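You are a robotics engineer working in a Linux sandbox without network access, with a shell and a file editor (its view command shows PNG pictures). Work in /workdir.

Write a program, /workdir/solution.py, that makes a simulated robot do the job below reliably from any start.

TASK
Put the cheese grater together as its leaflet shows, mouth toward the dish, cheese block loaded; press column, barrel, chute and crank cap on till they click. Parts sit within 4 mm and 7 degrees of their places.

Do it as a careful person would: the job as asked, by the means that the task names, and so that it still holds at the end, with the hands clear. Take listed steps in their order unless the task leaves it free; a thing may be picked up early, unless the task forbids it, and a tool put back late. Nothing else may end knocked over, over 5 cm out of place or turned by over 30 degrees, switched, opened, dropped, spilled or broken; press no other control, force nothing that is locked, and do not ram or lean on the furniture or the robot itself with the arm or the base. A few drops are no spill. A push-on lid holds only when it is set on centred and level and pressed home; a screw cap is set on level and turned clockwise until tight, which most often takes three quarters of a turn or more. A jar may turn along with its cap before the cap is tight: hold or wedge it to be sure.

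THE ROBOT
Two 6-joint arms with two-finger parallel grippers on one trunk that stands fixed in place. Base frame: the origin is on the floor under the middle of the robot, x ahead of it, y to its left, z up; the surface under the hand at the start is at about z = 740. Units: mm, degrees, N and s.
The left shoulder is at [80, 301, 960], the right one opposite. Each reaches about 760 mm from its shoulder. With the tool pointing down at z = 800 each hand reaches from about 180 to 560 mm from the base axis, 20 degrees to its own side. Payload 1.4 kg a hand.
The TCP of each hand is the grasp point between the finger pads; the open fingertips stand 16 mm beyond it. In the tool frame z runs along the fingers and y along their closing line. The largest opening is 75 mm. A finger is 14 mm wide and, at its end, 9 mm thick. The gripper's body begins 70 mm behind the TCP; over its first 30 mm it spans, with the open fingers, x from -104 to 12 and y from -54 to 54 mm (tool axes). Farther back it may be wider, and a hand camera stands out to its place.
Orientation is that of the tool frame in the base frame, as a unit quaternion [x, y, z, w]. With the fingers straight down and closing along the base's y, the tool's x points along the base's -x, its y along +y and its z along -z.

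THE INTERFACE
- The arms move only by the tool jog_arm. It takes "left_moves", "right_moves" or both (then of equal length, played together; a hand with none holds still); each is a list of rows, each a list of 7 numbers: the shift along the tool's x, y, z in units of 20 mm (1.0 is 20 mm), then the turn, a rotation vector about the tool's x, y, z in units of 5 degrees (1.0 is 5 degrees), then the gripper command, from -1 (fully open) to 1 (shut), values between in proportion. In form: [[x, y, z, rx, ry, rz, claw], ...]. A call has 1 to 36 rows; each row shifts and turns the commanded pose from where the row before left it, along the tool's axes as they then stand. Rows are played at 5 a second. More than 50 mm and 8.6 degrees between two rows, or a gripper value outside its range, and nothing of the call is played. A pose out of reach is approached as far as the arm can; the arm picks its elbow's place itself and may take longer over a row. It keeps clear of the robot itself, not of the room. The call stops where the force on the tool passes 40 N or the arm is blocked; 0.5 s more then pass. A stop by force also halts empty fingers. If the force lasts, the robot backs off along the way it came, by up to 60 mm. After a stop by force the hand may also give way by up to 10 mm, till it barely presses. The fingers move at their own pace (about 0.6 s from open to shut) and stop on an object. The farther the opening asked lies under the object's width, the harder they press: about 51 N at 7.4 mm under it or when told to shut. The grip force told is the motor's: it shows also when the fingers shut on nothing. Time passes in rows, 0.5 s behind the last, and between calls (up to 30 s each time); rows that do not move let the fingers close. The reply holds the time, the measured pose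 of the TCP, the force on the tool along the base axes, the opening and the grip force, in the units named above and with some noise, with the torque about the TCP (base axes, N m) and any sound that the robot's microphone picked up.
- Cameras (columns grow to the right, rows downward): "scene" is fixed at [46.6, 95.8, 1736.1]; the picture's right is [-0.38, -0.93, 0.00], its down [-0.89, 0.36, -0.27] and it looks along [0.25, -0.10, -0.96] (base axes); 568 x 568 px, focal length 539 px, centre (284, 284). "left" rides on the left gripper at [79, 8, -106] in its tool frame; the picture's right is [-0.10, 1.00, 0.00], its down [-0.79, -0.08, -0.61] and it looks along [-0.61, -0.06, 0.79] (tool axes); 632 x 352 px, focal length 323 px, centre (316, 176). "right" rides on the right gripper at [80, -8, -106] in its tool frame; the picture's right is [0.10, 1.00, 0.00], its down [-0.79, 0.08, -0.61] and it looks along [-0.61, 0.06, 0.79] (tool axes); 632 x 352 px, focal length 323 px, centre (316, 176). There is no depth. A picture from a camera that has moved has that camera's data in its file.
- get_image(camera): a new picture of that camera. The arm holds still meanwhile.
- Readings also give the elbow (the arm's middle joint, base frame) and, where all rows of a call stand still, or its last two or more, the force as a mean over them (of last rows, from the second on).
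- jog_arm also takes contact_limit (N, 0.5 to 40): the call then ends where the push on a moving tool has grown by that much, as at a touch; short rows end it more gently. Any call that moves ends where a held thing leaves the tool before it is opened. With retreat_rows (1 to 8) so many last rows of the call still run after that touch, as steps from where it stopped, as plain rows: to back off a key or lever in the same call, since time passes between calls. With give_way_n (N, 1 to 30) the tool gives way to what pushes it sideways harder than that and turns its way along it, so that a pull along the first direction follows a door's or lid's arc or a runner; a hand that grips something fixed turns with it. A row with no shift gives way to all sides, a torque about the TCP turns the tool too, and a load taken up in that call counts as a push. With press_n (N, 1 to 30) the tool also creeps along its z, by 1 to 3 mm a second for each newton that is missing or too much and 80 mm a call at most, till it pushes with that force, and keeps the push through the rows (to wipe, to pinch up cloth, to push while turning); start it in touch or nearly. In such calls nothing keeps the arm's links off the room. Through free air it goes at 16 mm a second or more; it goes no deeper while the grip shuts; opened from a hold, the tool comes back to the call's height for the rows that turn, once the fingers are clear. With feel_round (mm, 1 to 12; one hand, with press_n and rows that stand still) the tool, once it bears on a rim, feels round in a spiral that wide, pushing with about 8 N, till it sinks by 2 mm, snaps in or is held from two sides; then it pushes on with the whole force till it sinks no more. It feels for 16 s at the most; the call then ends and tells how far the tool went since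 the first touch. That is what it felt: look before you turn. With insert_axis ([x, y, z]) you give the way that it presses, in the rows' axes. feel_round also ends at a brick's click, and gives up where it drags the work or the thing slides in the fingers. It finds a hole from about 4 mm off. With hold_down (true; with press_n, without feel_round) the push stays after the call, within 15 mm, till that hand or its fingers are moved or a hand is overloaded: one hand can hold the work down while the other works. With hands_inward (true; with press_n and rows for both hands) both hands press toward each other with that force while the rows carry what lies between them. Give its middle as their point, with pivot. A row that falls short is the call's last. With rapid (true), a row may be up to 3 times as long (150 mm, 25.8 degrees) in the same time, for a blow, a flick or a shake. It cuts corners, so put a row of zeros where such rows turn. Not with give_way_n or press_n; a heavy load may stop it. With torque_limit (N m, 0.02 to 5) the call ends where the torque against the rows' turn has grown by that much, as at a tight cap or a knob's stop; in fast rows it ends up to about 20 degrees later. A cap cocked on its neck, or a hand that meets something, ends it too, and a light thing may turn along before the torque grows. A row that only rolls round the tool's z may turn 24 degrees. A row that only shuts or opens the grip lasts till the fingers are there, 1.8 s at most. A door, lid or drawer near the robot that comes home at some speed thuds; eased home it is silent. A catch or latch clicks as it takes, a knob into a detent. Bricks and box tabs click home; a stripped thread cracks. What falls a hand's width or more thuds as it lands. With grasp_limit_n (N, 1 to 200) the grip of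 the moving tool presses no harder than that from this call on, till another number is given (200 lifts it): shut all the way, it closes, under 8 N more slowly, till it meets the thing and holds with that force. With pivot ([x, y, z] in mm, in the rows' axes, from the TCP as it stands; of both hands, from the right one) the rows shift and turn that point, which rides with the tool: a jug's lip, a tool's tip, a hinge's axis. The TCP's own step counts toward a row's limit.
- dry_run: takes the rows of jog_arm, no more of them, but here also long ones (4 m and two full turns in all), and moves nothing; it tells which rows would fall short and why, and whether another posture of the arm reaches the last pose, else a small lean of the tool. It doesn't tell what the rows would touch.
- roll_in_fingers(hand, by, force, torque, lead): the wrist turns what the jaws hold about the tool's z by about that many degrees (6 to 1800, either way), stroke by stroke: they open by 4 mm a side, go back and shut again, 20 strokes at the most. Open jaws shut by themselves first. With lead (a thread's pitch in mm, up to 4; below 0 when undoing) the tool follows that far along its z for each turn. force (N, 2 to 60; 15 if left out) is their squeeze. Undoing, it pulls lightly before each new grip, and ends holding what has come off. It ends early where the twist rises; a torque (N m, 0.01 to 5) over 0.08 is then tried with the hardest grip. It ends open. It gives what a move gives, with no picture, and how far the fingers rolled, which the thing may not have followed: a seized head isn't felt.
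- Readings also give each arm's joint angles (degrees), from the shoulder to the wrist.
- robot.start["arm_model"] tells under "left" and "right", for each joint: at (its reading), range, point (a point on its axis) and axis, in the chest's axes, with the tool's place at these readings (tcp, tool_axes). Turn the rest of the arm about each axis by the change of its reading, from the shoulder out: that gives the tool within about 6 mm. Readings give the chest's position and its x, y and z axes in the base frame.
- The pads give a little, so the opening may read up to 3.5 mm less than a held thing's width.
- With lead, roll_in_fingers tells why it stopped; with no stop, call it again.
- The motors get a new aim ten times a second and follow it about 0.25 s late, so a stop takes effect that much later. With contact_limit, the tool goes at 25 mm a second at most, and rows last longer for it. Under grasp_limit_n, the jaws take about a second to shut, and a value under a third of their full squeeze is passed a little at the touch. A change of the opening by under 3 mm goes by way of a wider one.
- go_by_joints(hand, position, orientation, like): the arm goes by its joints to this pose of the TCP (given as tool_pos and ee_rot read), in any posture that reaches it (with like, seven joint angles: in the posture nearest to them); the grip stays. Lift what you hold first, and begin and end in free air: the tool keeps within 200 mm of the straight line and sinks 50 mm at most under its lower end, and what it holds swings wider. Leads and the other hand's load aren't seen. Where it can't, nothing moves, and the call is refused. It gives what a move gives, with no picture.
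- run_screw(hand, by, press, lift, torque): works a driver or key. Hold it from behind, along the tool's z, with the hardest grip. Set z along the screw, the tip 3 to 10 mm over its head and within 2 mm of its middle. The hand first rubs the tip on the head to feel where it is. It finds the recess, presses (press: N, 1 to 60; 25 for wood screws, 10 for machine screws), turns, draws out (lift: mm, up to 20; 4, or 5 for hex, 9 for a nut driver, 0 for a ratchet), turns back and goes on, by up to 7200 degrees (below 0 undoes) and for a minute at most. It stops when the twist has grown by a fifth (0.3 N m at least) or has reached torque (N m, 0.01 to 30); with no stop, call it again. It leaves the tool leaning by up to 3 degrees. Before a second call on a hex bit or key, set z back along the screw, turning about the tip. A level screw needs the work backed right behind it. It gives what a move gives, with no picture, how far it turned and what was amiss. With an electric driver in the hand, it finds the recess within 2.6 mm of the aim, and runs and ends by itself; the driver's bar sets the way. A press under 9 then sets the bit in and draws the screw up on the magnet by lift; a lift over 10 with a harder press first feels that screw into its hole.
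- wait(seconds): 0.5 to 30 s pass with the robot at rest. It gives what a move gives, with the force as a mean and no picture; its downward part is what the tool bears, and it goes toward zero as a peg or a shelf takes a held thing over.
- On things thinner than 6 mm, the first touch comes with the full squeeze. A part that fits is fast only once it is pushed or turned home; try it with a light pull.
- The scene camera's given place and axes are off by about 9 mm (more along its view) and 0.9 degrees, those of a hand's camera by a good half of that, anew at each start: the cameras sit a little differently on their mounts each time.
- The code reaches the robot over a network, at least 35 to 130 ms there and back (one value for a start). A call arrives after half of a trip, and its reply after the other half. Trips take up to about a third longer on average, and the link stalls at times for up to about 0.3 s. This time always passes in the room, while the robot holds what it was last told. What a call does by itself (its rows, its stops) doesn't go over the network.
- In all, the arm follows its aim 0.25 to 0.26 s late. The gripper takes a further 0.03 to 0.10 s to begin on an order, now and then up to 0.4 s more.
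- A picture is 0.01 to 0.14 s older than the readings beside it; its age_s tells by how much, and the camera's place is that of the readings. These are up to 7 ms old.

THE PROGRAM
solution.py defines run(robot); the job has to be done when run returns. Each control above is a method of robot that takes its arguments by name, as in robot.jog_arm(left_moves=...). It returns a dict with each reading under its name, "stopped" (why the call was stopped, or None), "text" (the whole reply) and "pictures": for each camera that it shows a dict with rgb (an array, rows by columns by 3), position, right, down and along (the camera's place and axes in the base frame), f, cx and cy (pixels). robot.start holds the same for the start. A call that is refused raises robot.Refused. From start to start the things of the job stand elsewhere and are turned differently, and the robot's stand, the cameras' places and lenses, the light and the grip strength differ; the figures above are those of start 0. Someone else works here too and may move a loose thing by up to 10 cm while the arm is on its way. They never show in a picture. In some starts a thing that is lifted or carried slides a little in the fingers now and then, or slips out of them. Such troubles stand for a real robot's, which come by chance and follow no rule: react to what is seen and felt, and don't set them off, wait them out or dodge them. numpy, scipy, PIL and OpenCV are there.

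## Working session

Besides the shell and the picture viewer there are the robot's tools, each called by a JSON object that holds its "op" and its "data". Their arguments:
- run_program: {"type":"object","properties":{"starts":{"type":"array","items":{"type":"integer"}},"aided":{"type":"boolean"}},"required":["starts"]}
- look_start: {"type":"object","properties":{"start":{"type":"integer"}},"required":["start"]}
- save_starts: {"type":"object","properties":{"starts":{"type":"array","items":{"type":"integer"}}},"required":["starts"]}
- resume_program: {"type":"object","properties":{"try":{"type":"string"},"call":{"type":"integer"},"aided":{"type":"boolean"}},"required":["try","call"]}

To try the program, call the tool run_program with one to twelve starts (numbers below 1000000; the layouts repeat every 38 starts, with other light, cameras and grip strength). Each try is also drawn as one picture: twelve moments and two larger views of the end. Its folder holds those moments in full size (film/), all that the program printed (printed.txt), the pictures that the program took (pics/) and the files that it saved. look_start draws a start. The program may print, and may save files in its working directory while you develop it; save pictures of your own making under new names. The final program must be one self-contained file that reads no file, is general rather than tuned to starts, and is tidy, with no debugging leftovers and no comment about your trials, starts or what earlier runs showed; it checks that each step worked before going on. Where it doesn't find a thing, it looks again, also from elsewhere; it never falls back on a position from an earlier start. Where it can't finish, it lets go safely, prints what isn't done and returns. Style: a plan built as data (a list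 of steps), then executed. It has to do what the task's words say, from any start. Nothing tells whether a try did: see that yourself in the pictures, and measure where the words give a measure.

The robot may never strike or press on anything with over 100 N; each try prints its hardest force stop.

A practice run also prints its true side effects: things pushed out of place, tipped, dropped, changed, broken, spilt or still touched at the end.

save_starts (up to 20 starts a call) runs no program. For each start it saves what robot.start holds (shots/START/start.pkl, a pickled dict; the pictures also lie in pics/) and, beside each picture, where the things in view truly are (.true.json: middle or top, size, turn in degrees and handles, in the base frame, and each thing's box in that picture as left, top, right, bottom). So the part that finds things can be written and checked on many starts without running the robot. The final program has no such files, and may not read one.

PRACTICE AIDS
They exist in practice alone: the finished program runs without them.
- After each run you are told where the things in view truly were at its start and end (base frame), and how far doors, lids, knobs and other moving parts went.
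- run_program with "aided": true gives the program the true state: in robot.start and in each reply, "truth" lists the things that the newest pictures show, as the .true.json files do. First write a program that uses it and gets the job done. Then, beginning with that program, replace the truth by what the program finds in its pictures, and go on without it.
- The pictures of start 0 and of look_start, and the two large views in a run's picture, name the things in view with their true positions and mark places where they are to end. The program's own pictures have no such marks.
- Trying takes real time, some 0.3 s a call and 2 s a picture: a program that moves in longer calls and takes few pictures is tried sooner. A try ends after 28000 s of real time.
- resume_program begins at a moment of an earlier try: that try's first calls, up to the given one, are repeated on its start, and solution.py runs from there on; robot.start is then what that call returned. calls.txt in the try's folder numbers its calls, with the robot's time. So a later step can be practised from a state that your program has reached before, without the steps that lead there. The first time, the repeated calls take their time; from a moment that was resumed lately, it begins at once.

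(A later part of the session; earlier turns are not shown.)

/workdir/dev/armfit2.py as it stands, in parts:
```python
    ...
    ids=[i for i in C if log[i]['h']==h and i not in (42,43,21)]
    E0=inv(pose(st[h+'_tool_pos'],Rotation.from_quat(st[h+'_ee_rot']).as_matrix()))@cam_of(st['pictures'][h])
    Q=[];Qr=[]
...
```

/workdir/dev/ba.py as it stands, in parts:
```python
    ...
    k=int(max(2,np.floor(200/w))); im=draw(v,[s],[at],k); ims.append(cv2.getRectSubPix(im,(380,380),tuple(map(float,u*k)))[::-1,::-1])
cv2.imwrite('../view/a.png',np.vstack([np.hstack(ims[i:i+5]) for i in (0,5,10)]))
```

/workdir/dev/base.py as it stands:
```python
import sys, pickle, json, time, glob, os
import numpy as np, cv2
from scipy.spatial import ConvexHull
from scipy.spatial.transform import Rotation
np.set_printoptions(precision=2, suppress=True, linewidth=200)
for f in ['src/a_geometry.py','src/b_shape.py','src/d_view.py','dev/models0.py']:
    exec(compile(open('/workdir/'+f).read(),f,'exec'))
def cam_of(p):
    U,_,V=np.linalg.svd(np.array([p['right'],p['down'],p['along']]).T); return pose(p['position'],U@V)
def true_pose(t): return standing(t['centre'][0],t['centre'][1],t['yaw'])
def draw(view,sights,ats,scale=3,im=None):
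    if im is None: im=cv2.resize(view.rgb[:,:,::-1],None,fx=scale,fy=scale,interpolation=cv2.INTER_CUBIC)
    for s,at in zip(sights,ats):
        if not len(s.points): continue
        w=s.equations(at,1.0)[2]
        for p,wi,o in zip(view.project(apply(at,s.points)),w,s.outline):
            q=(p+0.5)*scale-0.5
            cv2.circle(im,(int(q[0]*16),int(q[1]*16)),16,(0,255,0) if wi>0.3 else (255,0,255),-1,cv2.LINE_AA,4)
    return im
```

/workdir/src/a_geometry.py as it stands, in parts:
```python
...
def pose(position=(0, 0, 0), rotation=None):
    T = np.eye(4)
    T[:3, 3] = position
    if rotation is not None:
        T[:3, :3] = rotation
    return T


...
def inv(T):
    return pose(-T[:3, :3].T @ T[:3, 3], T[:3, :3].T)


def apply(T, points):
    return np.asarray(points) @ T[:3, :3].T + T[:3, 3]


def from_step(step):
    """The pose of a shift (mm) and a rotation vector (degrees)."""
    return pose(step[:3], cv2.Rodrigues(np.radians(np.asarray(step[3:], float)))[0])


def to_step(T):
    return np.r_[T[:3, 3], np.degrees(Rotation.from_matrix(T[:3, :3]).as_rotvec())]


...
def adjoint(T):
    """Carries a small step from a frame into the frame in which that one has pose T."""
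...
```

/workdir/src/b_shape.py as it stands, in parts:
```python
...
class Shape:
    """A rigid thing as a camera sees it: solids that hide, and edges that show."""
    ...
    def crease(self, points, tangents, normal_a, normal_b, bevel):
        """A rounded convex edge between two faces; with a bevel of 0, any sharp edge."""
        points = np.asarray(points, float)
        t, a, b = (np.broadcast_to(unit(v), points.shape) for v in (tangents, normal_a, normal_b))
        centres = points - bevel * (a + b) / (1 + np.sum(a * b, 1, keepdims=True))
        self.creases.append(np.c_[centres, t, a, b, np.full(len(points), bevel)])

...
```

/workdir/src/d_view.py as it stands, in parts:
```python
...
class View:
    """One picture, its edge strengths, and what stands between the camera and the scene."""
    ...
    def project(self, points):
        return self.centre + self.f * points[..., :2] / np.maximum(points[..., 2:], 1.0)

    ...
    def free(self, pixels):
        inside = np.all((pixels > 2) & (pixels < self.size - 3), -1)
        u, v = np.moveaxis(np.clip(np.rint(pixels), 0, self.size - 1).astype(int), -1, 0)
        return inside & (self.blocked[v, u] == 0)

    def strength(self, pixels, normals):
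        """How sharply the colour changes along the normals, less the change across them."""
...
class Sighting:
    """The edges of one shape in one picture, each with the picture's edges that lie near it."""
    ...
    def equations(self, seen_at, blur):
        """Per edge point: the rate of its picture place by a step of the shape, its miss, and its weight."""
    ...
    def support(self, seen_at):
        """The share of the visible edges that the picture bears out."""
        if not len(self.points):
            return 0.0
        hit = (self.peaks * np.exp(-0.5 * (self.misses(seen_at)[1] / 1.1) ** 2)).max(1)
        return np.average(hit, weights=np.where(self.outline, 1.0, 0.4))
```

{"op": "run_program", "data": {"starts": [1,2,3,5,7,16], "aided": true}}

```text
start 1: the program ran to its end; ended at 71 s after 63 calls; force stops 0; side effects: none; picture: runs/007_start1/film.png
truly, at the start (base frame, mm): grater foot middle [399.0, 114.0, 758.0], turned -90.0 degrees; cheese dish middle [604.0, 260.0, 757.0], turned -160.0 degrees; grater drum middle [475.0, 367.0, 788.0], turned 38.0 degrees; grater crank middle [522.0, 17.0, 759.0], turned 102.0 degrees; cheese block middle [658.0, -116.0, 758.0], turned -58.0 degrees; cheese pusher middle [489.0, 90.0, 771.0], turned -2.0 degrees; grater column middle [364.0, 361.0, 774.0], turned -175.0 degrees; grater barrel middle [400.0, 276.0, 783.0], turned -164.0 degrees; crank cap middle [438.0, -4.0, 747.0], turned -174.0 degrees; feed chute middle [497.0, 215.0, 761.0], turned 15.0 degrees; mill hopper middle [465.0, -230.0, 770.0], turned 0.0 degrees
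truly, at the end (base frame, mm): grater foot middle [399.0, 114.0, 758.0], turned -90.0 degrees; cheese dish middle [604.0, 260.0, 757.0], turned -160.0 degrees; grater drum middle [475.0, 367.0, 788.0], turned 38.0 degrees; grater crank middle [522.0, 17.0, 759.0], turned 102.0 degrees; cheese block middle [658.0, -116.0, 758.0], turned -58.0 degrees; cheese pusher middle [489.0, 90.0, 771.0], turned -2.0 degrees; grater column middle [364.0, 361.0, 774.0], turned -175.0 degrees; grater barrel middle [400.0, 276.0, 783.0], turned -164.0 degrees; crank cap middle [438.0, -4.0, 747.0], turned -174.0 degrees; feed chute middle [497.0, 215.0, 761.0], turned 15.0 degrees; cast iron pot middle [435.0, -435.0, 778.0], turned -90.0 degrees; mill hopper middle [465.0, -230.0, 770.0], turned 0.0 degrees; sieve disc middle [400.0, -615.0, 751.0], turned 90.0 degrees

start 2: the program ran to its end; ended at 75 s after 66 calls; force stops 0; side effects: none; picture: runs/007_start2/film.png
truly, at the start (base frame, mm): grater foot middle [322.0, 68.0, 758.0], turned -89.0 degrees; cheese dish middle [447.0, 172.0, 757.0], turned 105.0 degrees; grater drum middle [323.0, -101.0, 788.0], turned -157.0 degrees; grater crank middle [610.0, 143.0, 759.0], turned 114.0 degrees; cheese block middle [396.0, -97.0, 758.0], turned 136.0 degrees; cheese pusher middle [618.0, -164.0, 771.0], turned -25.0 degrees; grater column middle [535.0, -33.0, 774.0], turned 165.0 degrees; grater barrel middle [346.0, 358.0, 783.0], turned -133.0 degrees; crank cap middle [564.0, -98.0, 747.0], turned 141.0 degrees; feed chute middle [447.0, 59.0, 761.0], turned -174.0 degrees; mill hopper middle [415.0, -280.0, 770.0], turned 0.0 degrees; cast iron pot middle [385.0, -485.0, 778.0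], turned -90.0 degrees; cross bar middle [580.0, -460.0, 751.0], turned -180.0 degrees
truly, at the end (base frame, mm): grater foot middle [322.0, 68.0, 758.0], turned -89.0 degrees; grater drum middle [323.0, -101.0, 788.0], turned -157.0 degrees; grater crank middle [610.0, 143.0, 759.0], turned 114.0 degrees; cheese block middle [396.0, -97.0, 758.0], turned 136.0 degrees; cheese pusher middle [618.0, -164.0, 771.0], turned -25.0 degrees; grater column middle [535.0, -33.0, 774.0], turned 165.0 degrees; crank cap middle [564.0, -98.0, 747.0], turned 141.0 degrees; feed chute middle [447.0, 59.0, 761.0], turned -174.0 degrees; mill hopper middle [415.0, -280.0, 770.0], turned 0.0 degrees; cast iron pot middle [385.0, -485.0, 778.0], turned -90.0 degrees; sieve disc middle [350.0, -665.0, 751.0], turned 90.0 degrees; cross bar middle [580.0, -460.0, 751.0], turned -180.0 degrees

start 3: the program ran to its end; ended at 61 s after 54 calls; force stops 0; side effects: none; picture: runs/007_start3/film.png
truly, at the start (base frame, mm): grater foot middle [306.0, 130.0, 758.0], turned -94.0 degrees; cheese dish middle [389.0, 303.0, 757.0], turned 7.0 degrees; grater drum middle [428.0, 64.0, 788.0], turned -79.0 degrees; grater crank middle [458.0, -80.0, 759.0], turned -74.0 degrees; cheese block middle [492.0, 253.0, 758.0], turned 75.0 degrees; cheese pusher middle [369.0, -12.0, 771.0], turned 41.0 degrees; grater column middle [218.0, 189.0, 774.0], turned -90.0 degrees; grater barrel middle [509.0, 396.0, 783.0], turned -175.0 degrees; crank cap middle [428.0, 207.0, 747.0], turned -48.0 degrees; feed chute middle [295.0, -71.0, 761.0], turned 173.0 degrees; cast iron pot middle [335.0, -435.0, 778.0], turned -90.0 degrees; mill hopper middle [365.0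, -230.0, 770.0], turned 0.0 degrees; cross bar middle [530.0, -410.0, 751.0], turned -180.0 degrees; sieve disc middle [300.0, -615.0, 751.0], turned 90.0 degrees; mill paddle middle [435.0, -620.0, 786.0], turned 120.0 degrees; mill crank middle [535.0, -591.0, 760.0], turned -90.0 degrees
truly, at the end (base frame, mm): grater foot middle [306.0, 130.0, 758.0], turned -94.0 degrees; cheese dish middle [389.0, 303.0, 757.0], turned 7.0 degrees; grater drum middle [428.0, 64.0, 788.0], turned -79.0 degrees; grater crank middle [458.0, -80.0, 759.0], turned -74.0 degrees; cheese block middle [492.0, 253.0, 758.0], turned 75.0 degrees; cheese pusher middle [369.0, -12.0, 771.0], turned 41.0 degrees; grater column middle [218.0, 189.0, 774.0], turned -90.0 degrees; grater barrel middle [509.0, 396.0, 783.0], turned -175.0 degrees; crank cap middle [428.0, 207.0, 747.0], turned -48.0 degrees; feed chute middle [295.0, -71.0, 761.0], turned 173.0 degrees; cast iron pot middle [335.0, -435.0, 778.0], turned -90.0 degrees; mill hopper middle [365.0, -230.0, 770.0], turned 0.0 degrees; sieve disc middle [300.0, -615.0, 751.0], turned 90.0 degrees; cross bar middle [530.0, -410.0, 751.0], turned -180.0 degrees; mill paddle middle [435.0, -620.0, 786.0], turned 120.0 degrees; mill crank middle [535.0, -591.0, 760.0], turned -90.0 degrees

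start 5: the program ran to its end; ended at 60 s after 54 calls; force stops 0; side effects: none; picture: runs/007_start5/film.png
truly, at the start (base frame, mm): grater foot middle [309.0, 169.0, 758.0], turned 94.0 degrees; cheese dish middle [424.0, 134.0, 757.0], turned 91.0 degrees; grater drum middle [472.0, 230.0, 788.0], turned -94.0 degrees; grater crank middle [504.0, 40.0, 759.0], turned 148.0 degrees; cheese block middle [541.0, 158.0, 758.0], turned 36.0 degrees; cheese pusher middle [321.0, -54.0, 771.0], turned 10.0 degrees; grater column middle [246.0, 0.0, 774.0], turned -82.0 degrees; grater barrel middle [362.0, 342.0, 783.0], turned 36.0 degrees; crank cap middle [239.0, 323.0, 747.0], turned -61.0 degrees; feed chute middle [395.0, -37.0, 761.0], turned 141.0 degrees; mill hopper middle [365.0, -230.0, 770.0], turned 0.0 degrees
truly, at the end (base frame, mm): grater foot middle [309.0, 169.0, 758.0], turned 94.0 degrees; cheese dish middle [424.0, 134.0, 757.0], turned 91.0 degrees; grater drum middle [472.0, 230.0, 788.0], turned -94.0 degrees; grater crank middle [504.0, 40.0, 759.0], turned 148.0 degrees; cheese block middle [541.0, 158.0, 758.0], turned 36.0 degrees; cheese pusher middle [321.0, -54.0, 771.0], turned 10.0 degrees; grater column middle [246.0, 0.0, 774.0], turned -82.0 degrees; grater barrel middle [362.0, 342.0, 783.0], turned 36.0 degrees; crank cap middle [239.0, 323.0, 747.0], turned -61.0 degrees; feed chute middle [395.0, -37.0, 761.0], turned 141.0 degrees; cast iron pot middle [335.0, -435.0, 778.0], turned -90.0 degrees; mill hopper middle [365.0, -230.0, 770.0], turned 0.0 degrees; sieve disc middle [300.0, -615.0, 751.0], turned 90.0 degrees; cross bar middle [530.0, -410.0, 751.0], turned -180.0 degrees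; mill paddle middle [435.0, -620.0, 786.0], turned 120.0 degrees; mill crank middle [535.0, -591.0, 760.0], turned -90.0 degrees

start 7: the program ran to its end; ended at 65 s after 54 calls; force stops 0; side effects: none; picture: runs/007_start7/film.png
truly, at the start (base frame, mm): grater foot middle [465.0, 162.0, 758.0], turned -88.0 degrees; cheese dish middle [643.0, 134.0, 757.0], turned 166.0 degrees; grater drum middle [491.0, 407.0, 788.0], turned 169.0 degrees; grater crank middle [507.0, 21.0, 759.0], turned -92.0 degrees; cheese block middle [380.0, -26.0, 758.0], turned -96.0 degrees; cheese pusher middle [647.0, -96.0, 771.0], turned -62.0 degrees; grater column middle [409.0, 367.0, 774.0], turned 121.0 degrees; grater barrel middle [602.0, 286.0, 783.0], turned -62.0 degrees; crank cap middle [429.0, -82.0, 747.0], turned 80.0 degrees; feed chute middle [442.0, 0.0, 761.0], turned -54.0 degrees; cast iron pot middle [485.0, -435.0, 778.0], turned -90.0 degrees; mill hopper middle [515.0, -230.0, 770.0], turned 0.0 degrees; sieve disc middle [450.0, -615.0, 751.0], turned 90.0 degrees; mill paddle middle [585.0, -620.0, 786.0], turned 120.0 degrees; cross bar middle [680.0, -410.0, 751.0], turned -180.0 degrees
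truly, at the end (base frame, mm): grater foot middle [465.0, 162.0, 758.0], turned -88.0 degrees; cheese dish middle [643.0, 134.0, 757.0], turned 166.0 degrees; grater drum middle [491.0, 407.0, 788.0], turned 169.0 degrees; grater crank middle [507.0, 21.0, 759.0], turned -92.0 degrees; cheese block middle [380.0, -26.0, 758.0], turned -96.0 degrees; cheese pusher middle [647.0, -96.0, 771.0], turned -62.0 degrees; grater column middle [409.0, 367.0, 774.0], turned 121.0 degrees; grater barrel middle [602.0, 286.0, 783.0], turned -62.0 degrees; crank cap middle [429.0, -82.0, 747.0], turned 80.0 degrees; feed chute middle [442.0, 0.0, 761.0], turned -54.0 degrees; cast iron pot middle [485.0, -435.0, 778.0], turned -90.0 degrees; mill hopper middle [515.0, -230.0, 770.0], turned 0.0 degrees; sieve disc middle [450.0, -615.0, 751.0], turned 90.0 degrees

start 16: the program ran to its end; ended at 68 s after 54 calls; force stops 0; side effects: none; picture: runs/007_start16/film.png
truly, at the start (base frame, mm): grater foot middle [491.0, 142.0, 758.0], turned 180.0 degrees; cheese dish middle [462.0, -84.0, 757.0], turned -47.0 degrees; grater drum middle [557.0, 290.0, 788.0], turned 94.0 degrees; grater crank middle [675.0, -12.0, 759.0], turned 102.0 degrees; cheese block middle [624.0, -101.0, 758.0], turned 95.0 degrees; cheese pusher middle [457.0, 15.0, 771.0], turned -173.0 degrees; grater column middle [527.0, 362.0, 774.0], turned -17.0 degrees; grater barrel middle [458.0, 255.0, 783.0], turned -160.0 degrees; crank cap middle [369.0, 87.0, 747.0], turned 100.0 degrees; feed chute middle [344.0, -68.0, 761.0], turned -91.0 degrees; mill hopper middle [465.0, -280.0, 770.0], turned 0.0 degrees
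truly, at the end (base frame, mm): grater foot middle [491.0, 142.0, 758.0], turned 180.0 degrees; cheese dish middle [462.0, -84.0, 757.0], turned -47.0 degrees; grater drum middle [557.0, 290.0, 788.0], turned 94.0 degrees; grater crank middle [675.0, -12.0, 759.0], turned 102.0 degrees; cheese block middle [624.0, -101.0, 758.0], turned 95.0 degrees; cheese pusher middle [457.0, 15.0, 771.0], turned -173.0 degrees; grater column middle [527.0, 362.0, 774.0], turned -17.0 degrees; grater barrel middle [458.0, 255.0, 783.0], turned -160.0 degrees; feed chute middle [344.0, -68.0, 761.0], turned -91.0 degrees; mill hopper middle [465.0, -280.0, 770.0], turned 0.0 degrees; cast iron pot middle [435.0, -485.0, 778.0], turned -90.0 degrees; sieve disc middle [400.0, -665.0, 751.0], turned 90.0 degrees
```

```bash
cd /workdir
cd dev; cat > t.py <<'E'
from base import *
log=pickle.load(open('../runs/007_start2/log.pkl','rb'))
ims=[]
for i in [4,6,8,12,13,17]:
    e=log[i]; im=np.uint8(255*(e['pic']['rgb'][:,:,::-1]/255.)**0.6); cv2.putText(im,f"{e['h']} {e['read'][e['h']+'_finger_gap']}",(5,20),0,0.7,(0,255,0),2); ims.append(im)
cv2.imwrite('../view/a.png',np.vstack([np.hstack(ims[i:i+2]) for i in range(0,6,2)]))
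for e in log:
    h=e['h']; T=lambda r:pose(r[h+'_tool_pos'],Rotation.from_quat(r[h+'_ee_rot']).as_matrix())
    print(h[0],to_step(inv(T(e['read']))@cam_of(e['pic'])),to_step(inv(T(e['read0']))@T(e['read'])))
E
python3 t.py | head -14
```

```text
l [  78.85    8.7  -107.18  -28.32  -31.3    91.83] [ 0.68  1.31  0.29 -0.11  0.12  0.92]
l [  79.13    8.29 -106.96  -28.43  -31.25   91.74] [-2.21  0.2   0.08 -0.11 -0.46  0.12]
l [  79.27    8.58 -106.95  -28.34  -31.26   91.76] [ 0.98 -0.49 -0.14 -0.19  0.26 -0.1 ]
l [  79.79    8.75 -106.89  -28.38  -31.33   91.83] [ 0.28 -0.11  0.2  -0.09  0.14 -0.47]
l [  80.39    8.18 -107.16  -28.35  -31.44   91.63] [-0.39  1.08  0.54  0.01 -0.02  1.31]
l [  80.49    8.24 -106.92  -28.33  -31.43   91.8 ] [ 2.14 -0.22 -1.29 -0.26  0.96 -0.46]
l [  79.51    8.86 -106.86  -28.34  -31.34   91.79] [ 0.61 -0.54 -0.16 -0.16  0.19 -1.3 ]
l [  79.1     8.3  -107.43  -28.39  -31.18   91.79] [ 0.03 -2.15  0.26  0.51  0.05 -0.78]
l [  80.21    7.85 -107.12  -28.38  -31.55   91.69] [ 0.21  1.83  0.05 -0.29  0.12  1.54]
l [  80.03    8.34 -107.08  -28.36  -31.4    91.69] [ 2.53 -0.27 -0.44 -0.3   0.76 -1.3 ]
l [  80.25    8.39 -107.44  -28.35  -31.48   91.72] [ 0.15 -2.08 -0.03  0.96 -0.35  1.01]
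l [  80.37    8.2  -106.78  -28.33  -31.46   91.79] [ 1.37  1.69 -0.66 -0.56  0.61  0.34]
r [  79.48   -7.56 -106.24  -30.55  -27.62   81.05] [-0.41  1.65 -0.3   0.   -0.    0.81]
r [  79.36   -7.76 -106.53  -30.54  -27.54   81.14] [-0.16 -0.56  0.02  0.14 -0.1   0.1 ]
```

View /workdir/view/a.png

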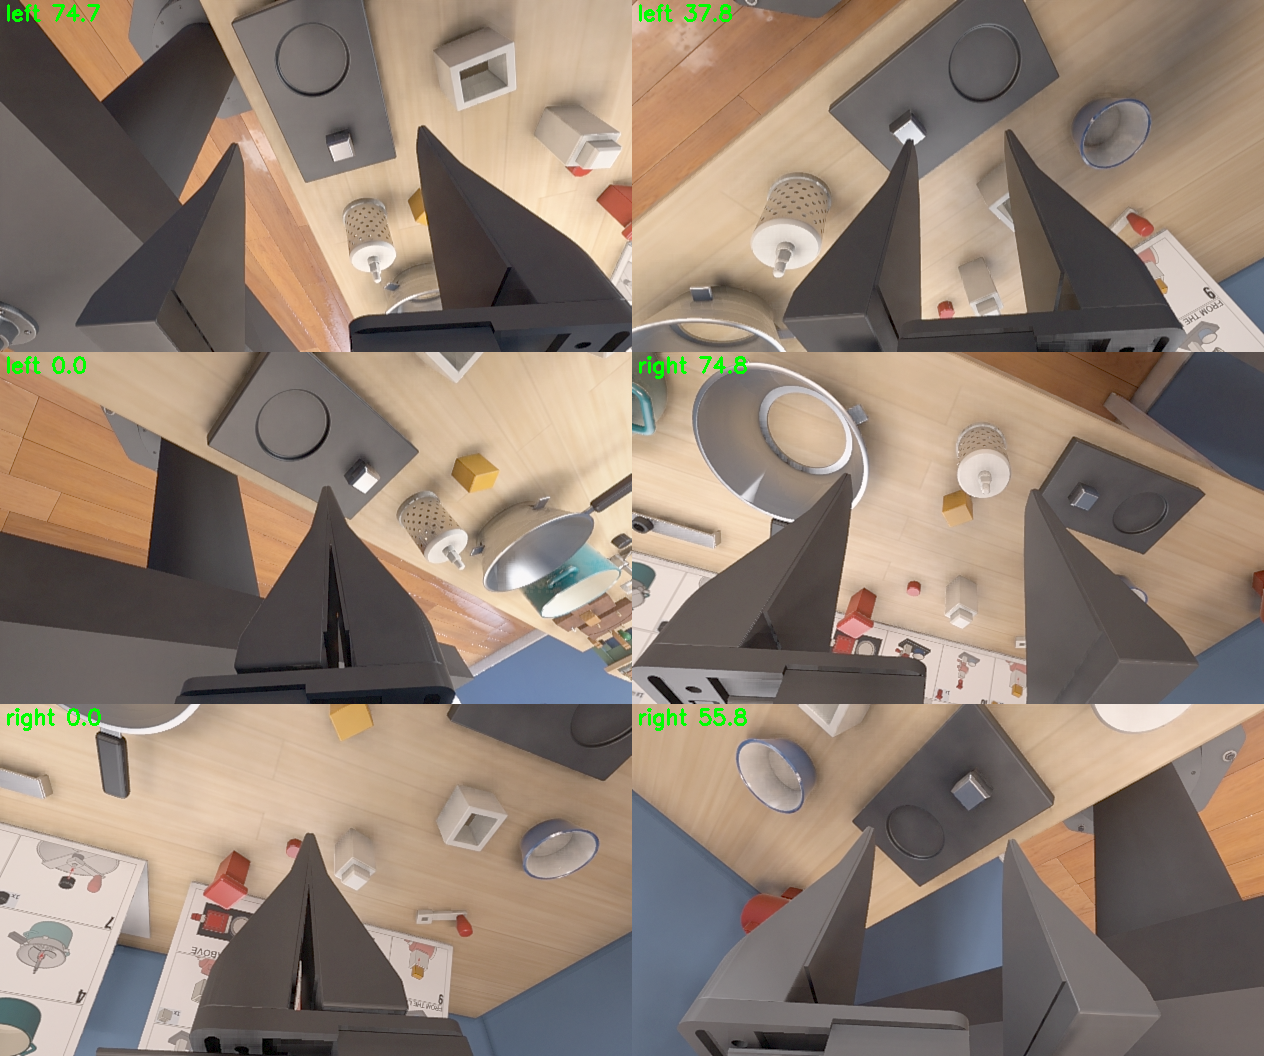

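```bash
cd /workdir/dev; cat > fing.py <<'E'
from base import *
E0={'left':from_step([79.6,8.0,-107.1,-28.42,-31.33,91.77]),'right':from_step([79.5,-7.8,-106.3,-30.55,-27.7,81.07])}
ZO=np.array([16,14,10,4,-4,-12,-20,-28,-36,-44,-52,-60.]); ZI=np.array([16,14,10,4,-4,-12,-20,-28,-36,-44.])
def build(P,gap):
    xo,yo,xi=P[:12],P[12:24],P[24:34]
    s=Shape(); s.SPACING=1.5
    for sg in (1,-1):
        for c in (np.c_[xo,sg*(yo+gap/2),ZO],np.c_[xi,sg*np.full(10,gap/2),ZI],np.array([[xo[0]/2+xi[0]/2,sg*(gap/2+y),16+P[34]] for y in (0.3,1.7)])):
            for a,b in zip(c,c[1:]):
                n=max(2,int(abs(a[2]-b[2])/1.5)); sh=(np.arange(n)+.5)/n
                s.crease(a+sh[:,None]*(b-a),b-a,X,X,0.)
    s.creases=np.vstack(s.creases); s.cones=np.zeros((0,9)); s.middle=np.zeros(3); s.radius=1
    s.edges=lambda eye:(s.creases[:,:3],s.creases[:,3:6],s.creases[:,:3]*0,np.ones(len(s.creases),bool),np.ones(len(s.creases),bool))
    return s
def back(px,E,n,d):
    r=E[:3,:3]@np.array([(px[0]-315.5)/322.6,(px[1]-175.5)/322.6,1]); t=(d-n@E[:3,3])/(n@r); return E[:3,3]+t*r
if __name__=='__main__':
  E=E0['right']
  o=np.array([back(p,E,np.array([1,0,.09]),4+1.44) for p in [(405,138),(410,146),(430,175),(450,200),(480,225),(510,250),(545,285),(565,310)]])
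  i=np.array([back(p,E,Y,37.5) for p in [(399,139),(394,160),(392,175),(394,250),(395,350)]])
  print(o,i)
  data={}
  for s in range(40):
    d=pickle.load(open(f'../shots/{s}/start.pkl','rb'))
    for h in E0: data[(s,h)]=[(d['pictures'][h],75.)]
  for s in [1,2,3,5,7,16]:
    for e in pickle.load(open(f'../runs/007_start{s}/log.pkl','rb')): data[(s,e['h'])].append((e['pic'],max(0,e['read'][e['h']+'_finger_gap'])))
  o[:,2]+=16-o[0,2]; i[:,2]+=16-i[0,2]
  P=np.r_[np.interp(-ZO,-o[:,2],o[:,0]),np.interp(-ZO,-o[:,2],o[:,1]-37.5),np.interp(-ZI,-i[:,2],i[:,0]),0]
  P[:12]+=2-P[0]; P[12:24]+=2-P[12]; P[24:34]+=-2-P[24]; print(P)
  PR=np.diag([1/3**2,1/3**2,1/6**2]+[1/.4**2]*3)
  def fit(k,M,sched):
    pics=[(View(p),build(P,g)) for p,g in data[k][:3]]
    for reach,blur in sched:
        sg=[Sighting(v,s,inv(E0[k[1]]@from_step(M)),[],reach) for v,s in pics]
        for it in range(4):
            at=inv(E0[k[1]]@from_step(M)); H=PR.copy(); g=-PR@M
            for s in sg:
                J,r,w=s.equations(at,blur); J=-J@adjoint(inv(at)); w=w/blur**2/4; H+=J.T@(J*w[:,None]); g+=J.T@(w*r)
            M=M+np.linalg.solve(H,g)
    return M,np.mean([s.support(inv(E0[k[1]]@from_step(M))) for s in sg])
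  def coarse(k):
    v=View(data[k][0][0]); s=Sighting(v,build(P,75),inv(E0[k[1]]),[],1,2); Pc=apply(inv(E0[k[1]]),s.points)
    G=np.stack(np.meshgrid(np.arange(-9,9.1,.75),np.arange(-9,9.1,.75),np.arange(-16,16.1,2)),-1).reshape(-1,3)
    px=v.project(Pc[None]-G[:,None]); st=v.strength(px,s.normals[None]); sc=(st**2/(st**2+.05**2)*v.free(px)).sum(1)
    return np.r_[G[sc.argmax()],0,0,0]
  M={}
  for rnd in range(3):
    keys=[k for k in data if rnd==2 or k[0] in(1,2,3,5,7,16)]
    for k in keys:
        M[k]=fit(k,coarse(k),[(8,3),(5,2),(4,1.5)])[0]
    for reach,blur in [[(14,6),(12,5),(10,4),(8,3),(8,3),(6,2),(6,2)],[(8,3),(6,2),(5,1.5),(4,1.2),(4,1)],[(5,1.5),(4,1),(4,1),(3,.8),(3,.8)]][rnd]:
        nv=35+6*len(keys); H=np.zeros((nv,nv)); g=np.zeros(nv); H[:35,:35]+=np.eye(35)*.05; sup={}
        H[34,34]+=100; g[34]-=100*P[34]
        for a in (0,12,24):
          for j in range(a+1,a+(11 if a<24 else 9)):
            z=ZO[j-a-1:j-a+2]; r=np.zeros(nv); r[j-1]=1/(z[0]-z[1]); r[j+1]=1/(z[1]-z[2]); r[j]=-r[j-1]-r[j+1]; r*=8 if a==0 else 2; H+=np.outer(r,r); g-=r*(r[:35]@P)
        b=build(P,0).creases[:,:3]; dP=np.array([build(P+np.eye(35)[j],0).creases[:,:3]-b for j in range(35)])
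        for j,k in enumerate(keys):
            o=35+6*j; H[o:o+6,o:o+6]+=PR; g[o:o+6]-=PR@M[k]; at=inv(E0[k[1]]@from_step(M[k]))
            for p,gap in data[k]:
                s=Sighting(View(p),build(P,gap),at,[],reach); J,r,w=s.equations(at,blur); w=w/blur**2/4
                if gap<30: w=w*(np.abs(np.abs(s.points[:,1])-gap/2)>0.01)
                A=np.c_[np.einsum('jnk,nk->nj',dP[:,s.index],J[:,:3]),-J@adjoint(inv(at))]; cols=list(range(35))+list(range(o,o+6))
                H[np.ix_(cols,cols)]+=A.T@(A*w[:,None]); g[cols]+=A.T@(w*r); sup.setdefault(k,[]).append(s.support(at))
        x=np.linalg.solve(H,g); P+=x[:35]
        for j,k in enumerate(keys): M[k]=M[k]+x[35+6*j:41+6*j]
    print(rnd,np.sort([np.mean(s) for s in sup.values()])[[0,1,2,3,len(sup)//2,-1]],'\n',P[:12],'\n',P[12:24],'\n',P[24:])
  for h in E0:
    m=np.array([M[k] for k in M if k[1]==h]); print(h,m.mean(0),m.std(0),M[(0,h)])
  pickle.dump((P,M),open('fing.pkl','wb'))
  ims=[]
  for k,j in [((2,'left'),5),((2,'left'),7),((2,'left'),9),((7,'right'),1),((7,'right'),2),((7,'right'),6)]:
    p,gap=data[k][j]; v=View(p); at=inv(E0[k[1]]@from_step(M[k])); ims.append(draw(v,[Sighting(v,build(P,gap),at,[],3)],[at],2)[200:,150:-150])
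  cv2.imwrite('../view/a.png',np.vstack([np.hstack(ims[i:i+2]) for i in range(0,6,2)]))
E
time python3 fing.py
```

```text
[[  2.88  43.31  28.47]
 [  3.63  43.61  20.16]
 [  5.84  45.3   -4.46]
 [  7.3   47.48 -20.66]
 [  8.45  52.75 -33.41]
 [  9.4   57.14 -44.04]
 [ 10.51  60.15 -56.38]
 [ 11.18  60.57 -63.78]] [[  6.94  37.5   19.95]
 [ -3.6   37.5   18.29]
 [-10.02  37.5   15.02]
 [-29.07  37.5  -14.3 ]
 [-52.39  37.5  -46.25]]
[  2.     2.18   2.54   3.08   3.8    4.52   5.24   5.96   6.68   7.4    8.12   8.84   2.     2.07   2.22   2.55   3.1    3.65   4.41   5.48   7.36  10.67  13.97  16.69  -2.   -13.2  -19.65 -23.54
 -28.74 -33.94 -39.28 -45.12 -50.96 -56.8    0.  ]
0 [0.27 0.29 0.56 0.64 0.66 0.74] 
 [7.7  7.86 8.1  8.39 8.52 8.44 8.59 8.35 8.2  8.08 8.12 9.  ] 
 [ 1.96  2.42  2.01  2.89  4.27  5.54  8.05 11.8  15.21 18.67 21.79 22.76] 
 [  4.13  -0.71  -8.21 -14.24 -20.3  -25.46 -30.77 -36.   -42.03 -48.37   0.  ]
1 [0.59 0.64 0.67 0.68 0.71 0.76] 
 [8.12 8.03 8.17 8.27 8.25 8.15 8.46 8.39 8.4  8.35 8.49 9.46] 
 [ 0.31  1.76  2.22  3.2   4.66  6.02  8.65 12.14 15.45 18.84 21.93 22.77] 
 [  4.13  -2.9   -9.18 -14.3  -20.17 -25.1  -30.26 -35.45 -41.02 -47.23   0.04]
2 [0.6  0.65 0.68 0.69 0.86 0.89] 
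 [6.6  6.58 7.25 7.45 7.43 7.34 7.77 7.71 7.75 7.73 8.03 8.77] 
 [-0.28  2.11  2.3   3.2   4.67  6.05  8.59 12.08 15.36 18.73 21.7  22.85] 
 [  3.95  -5.19  -9.94 -15.22 -21.02 -25.93 -31.13 -36.29 -41.76 -47.76   0.07]
left [-0.65 -0.36  2.66 -0.    0.    0.15] [2.42 2.93 6.38 0.23 0.2  0.29] [-3.35  3.33 -0.82 -0.23 -0.09  0.25]
right [-0.32 -0.16  0.24  0.01  0.07 -0.01] [2.23 2.74 6.28 0.22 0.17 0.24] [ 2.05 -1.99 13.5  -0.02  0.21  0.1 ]Traceback (most recent call last):
  File "/workdir/dev/fing.py", line 74, in <module>
    p,gap=data[k][j]; v=View(p); at=inv(E0[k[1]]@from_step(M[k])); ims.append(draw(v,[Sighting(v,build(P,gap),at,[],3)],[at],2)[200:,150:-150])
          ~~~~~~~^^^
IndexError: list index out of range

real	2m14.988s
user	2m9.574s
sys	0m6.112s
```

View /workdir/view/a.png

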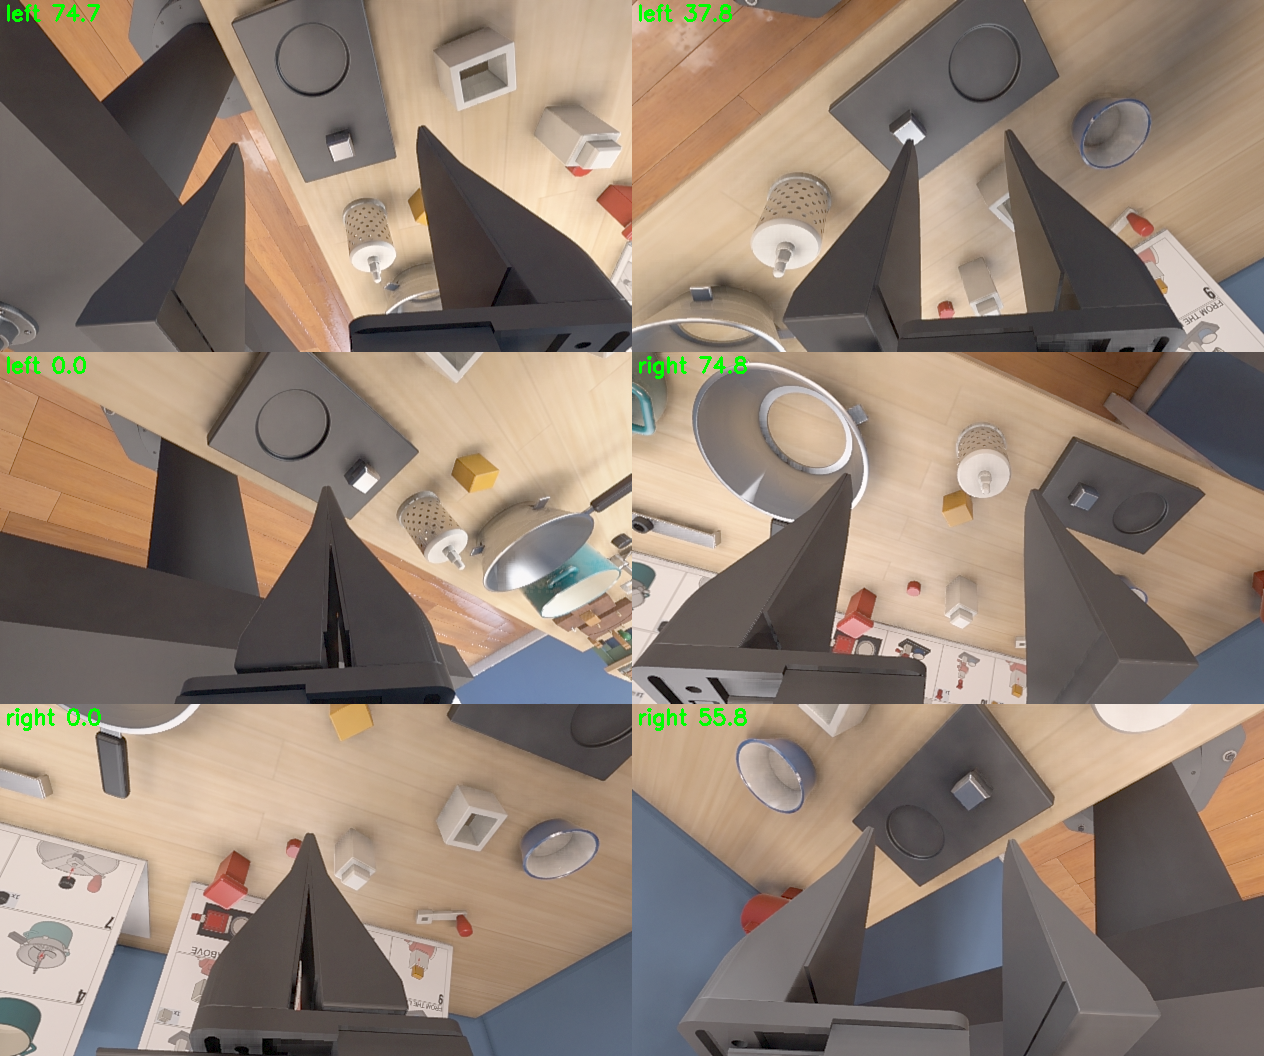

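```bash
cd /workdir; ls; ls src dev runs; wc -l src/* dev/*
```

```text
dev
pics
runs
shots
solution.py
src
start0
view
dev:
arm0.py
armfit.py
armfit2.py
ba.py
ba5.pkl
ba5b.pkl
base.py
cams5.pkl
fing.pkl
fing.py
fit1.py
kin.py
kin0.py
lib0.py
models0.py
montage.py
sheet.py
t.py

runs:
002_start1
004_start0
005_start0
006_start0
007_start1
007_start16
007_start2
007_start3
007_start5
007_start7

src:
a_geometry.py
b_shape.py
d_view.py
   73 src/a_geometry.py
  136 src/b_shape.py
   94 src/d_view.py
   38 dev/arm0.py
   33 dev/armfit.py
   24 dev/armfit2.py
   58 dev/ba.py
  106 dev/ba5.pkl
  117 dev/ba5b.pkl
   19 dev/base.py
   20 dev/cams5.pkl
   21 dev/fing.pkl
   75 dev/fing.py
   53 dev/fit1.py
   38 dev/kin.py
   19 dev/kin0.py
   33 dev/lib0.py
   48 dev/models0.py
   19 dev/montage.py
   23 dev/sheet.py
    9 dev/t.py
 1056 total
```

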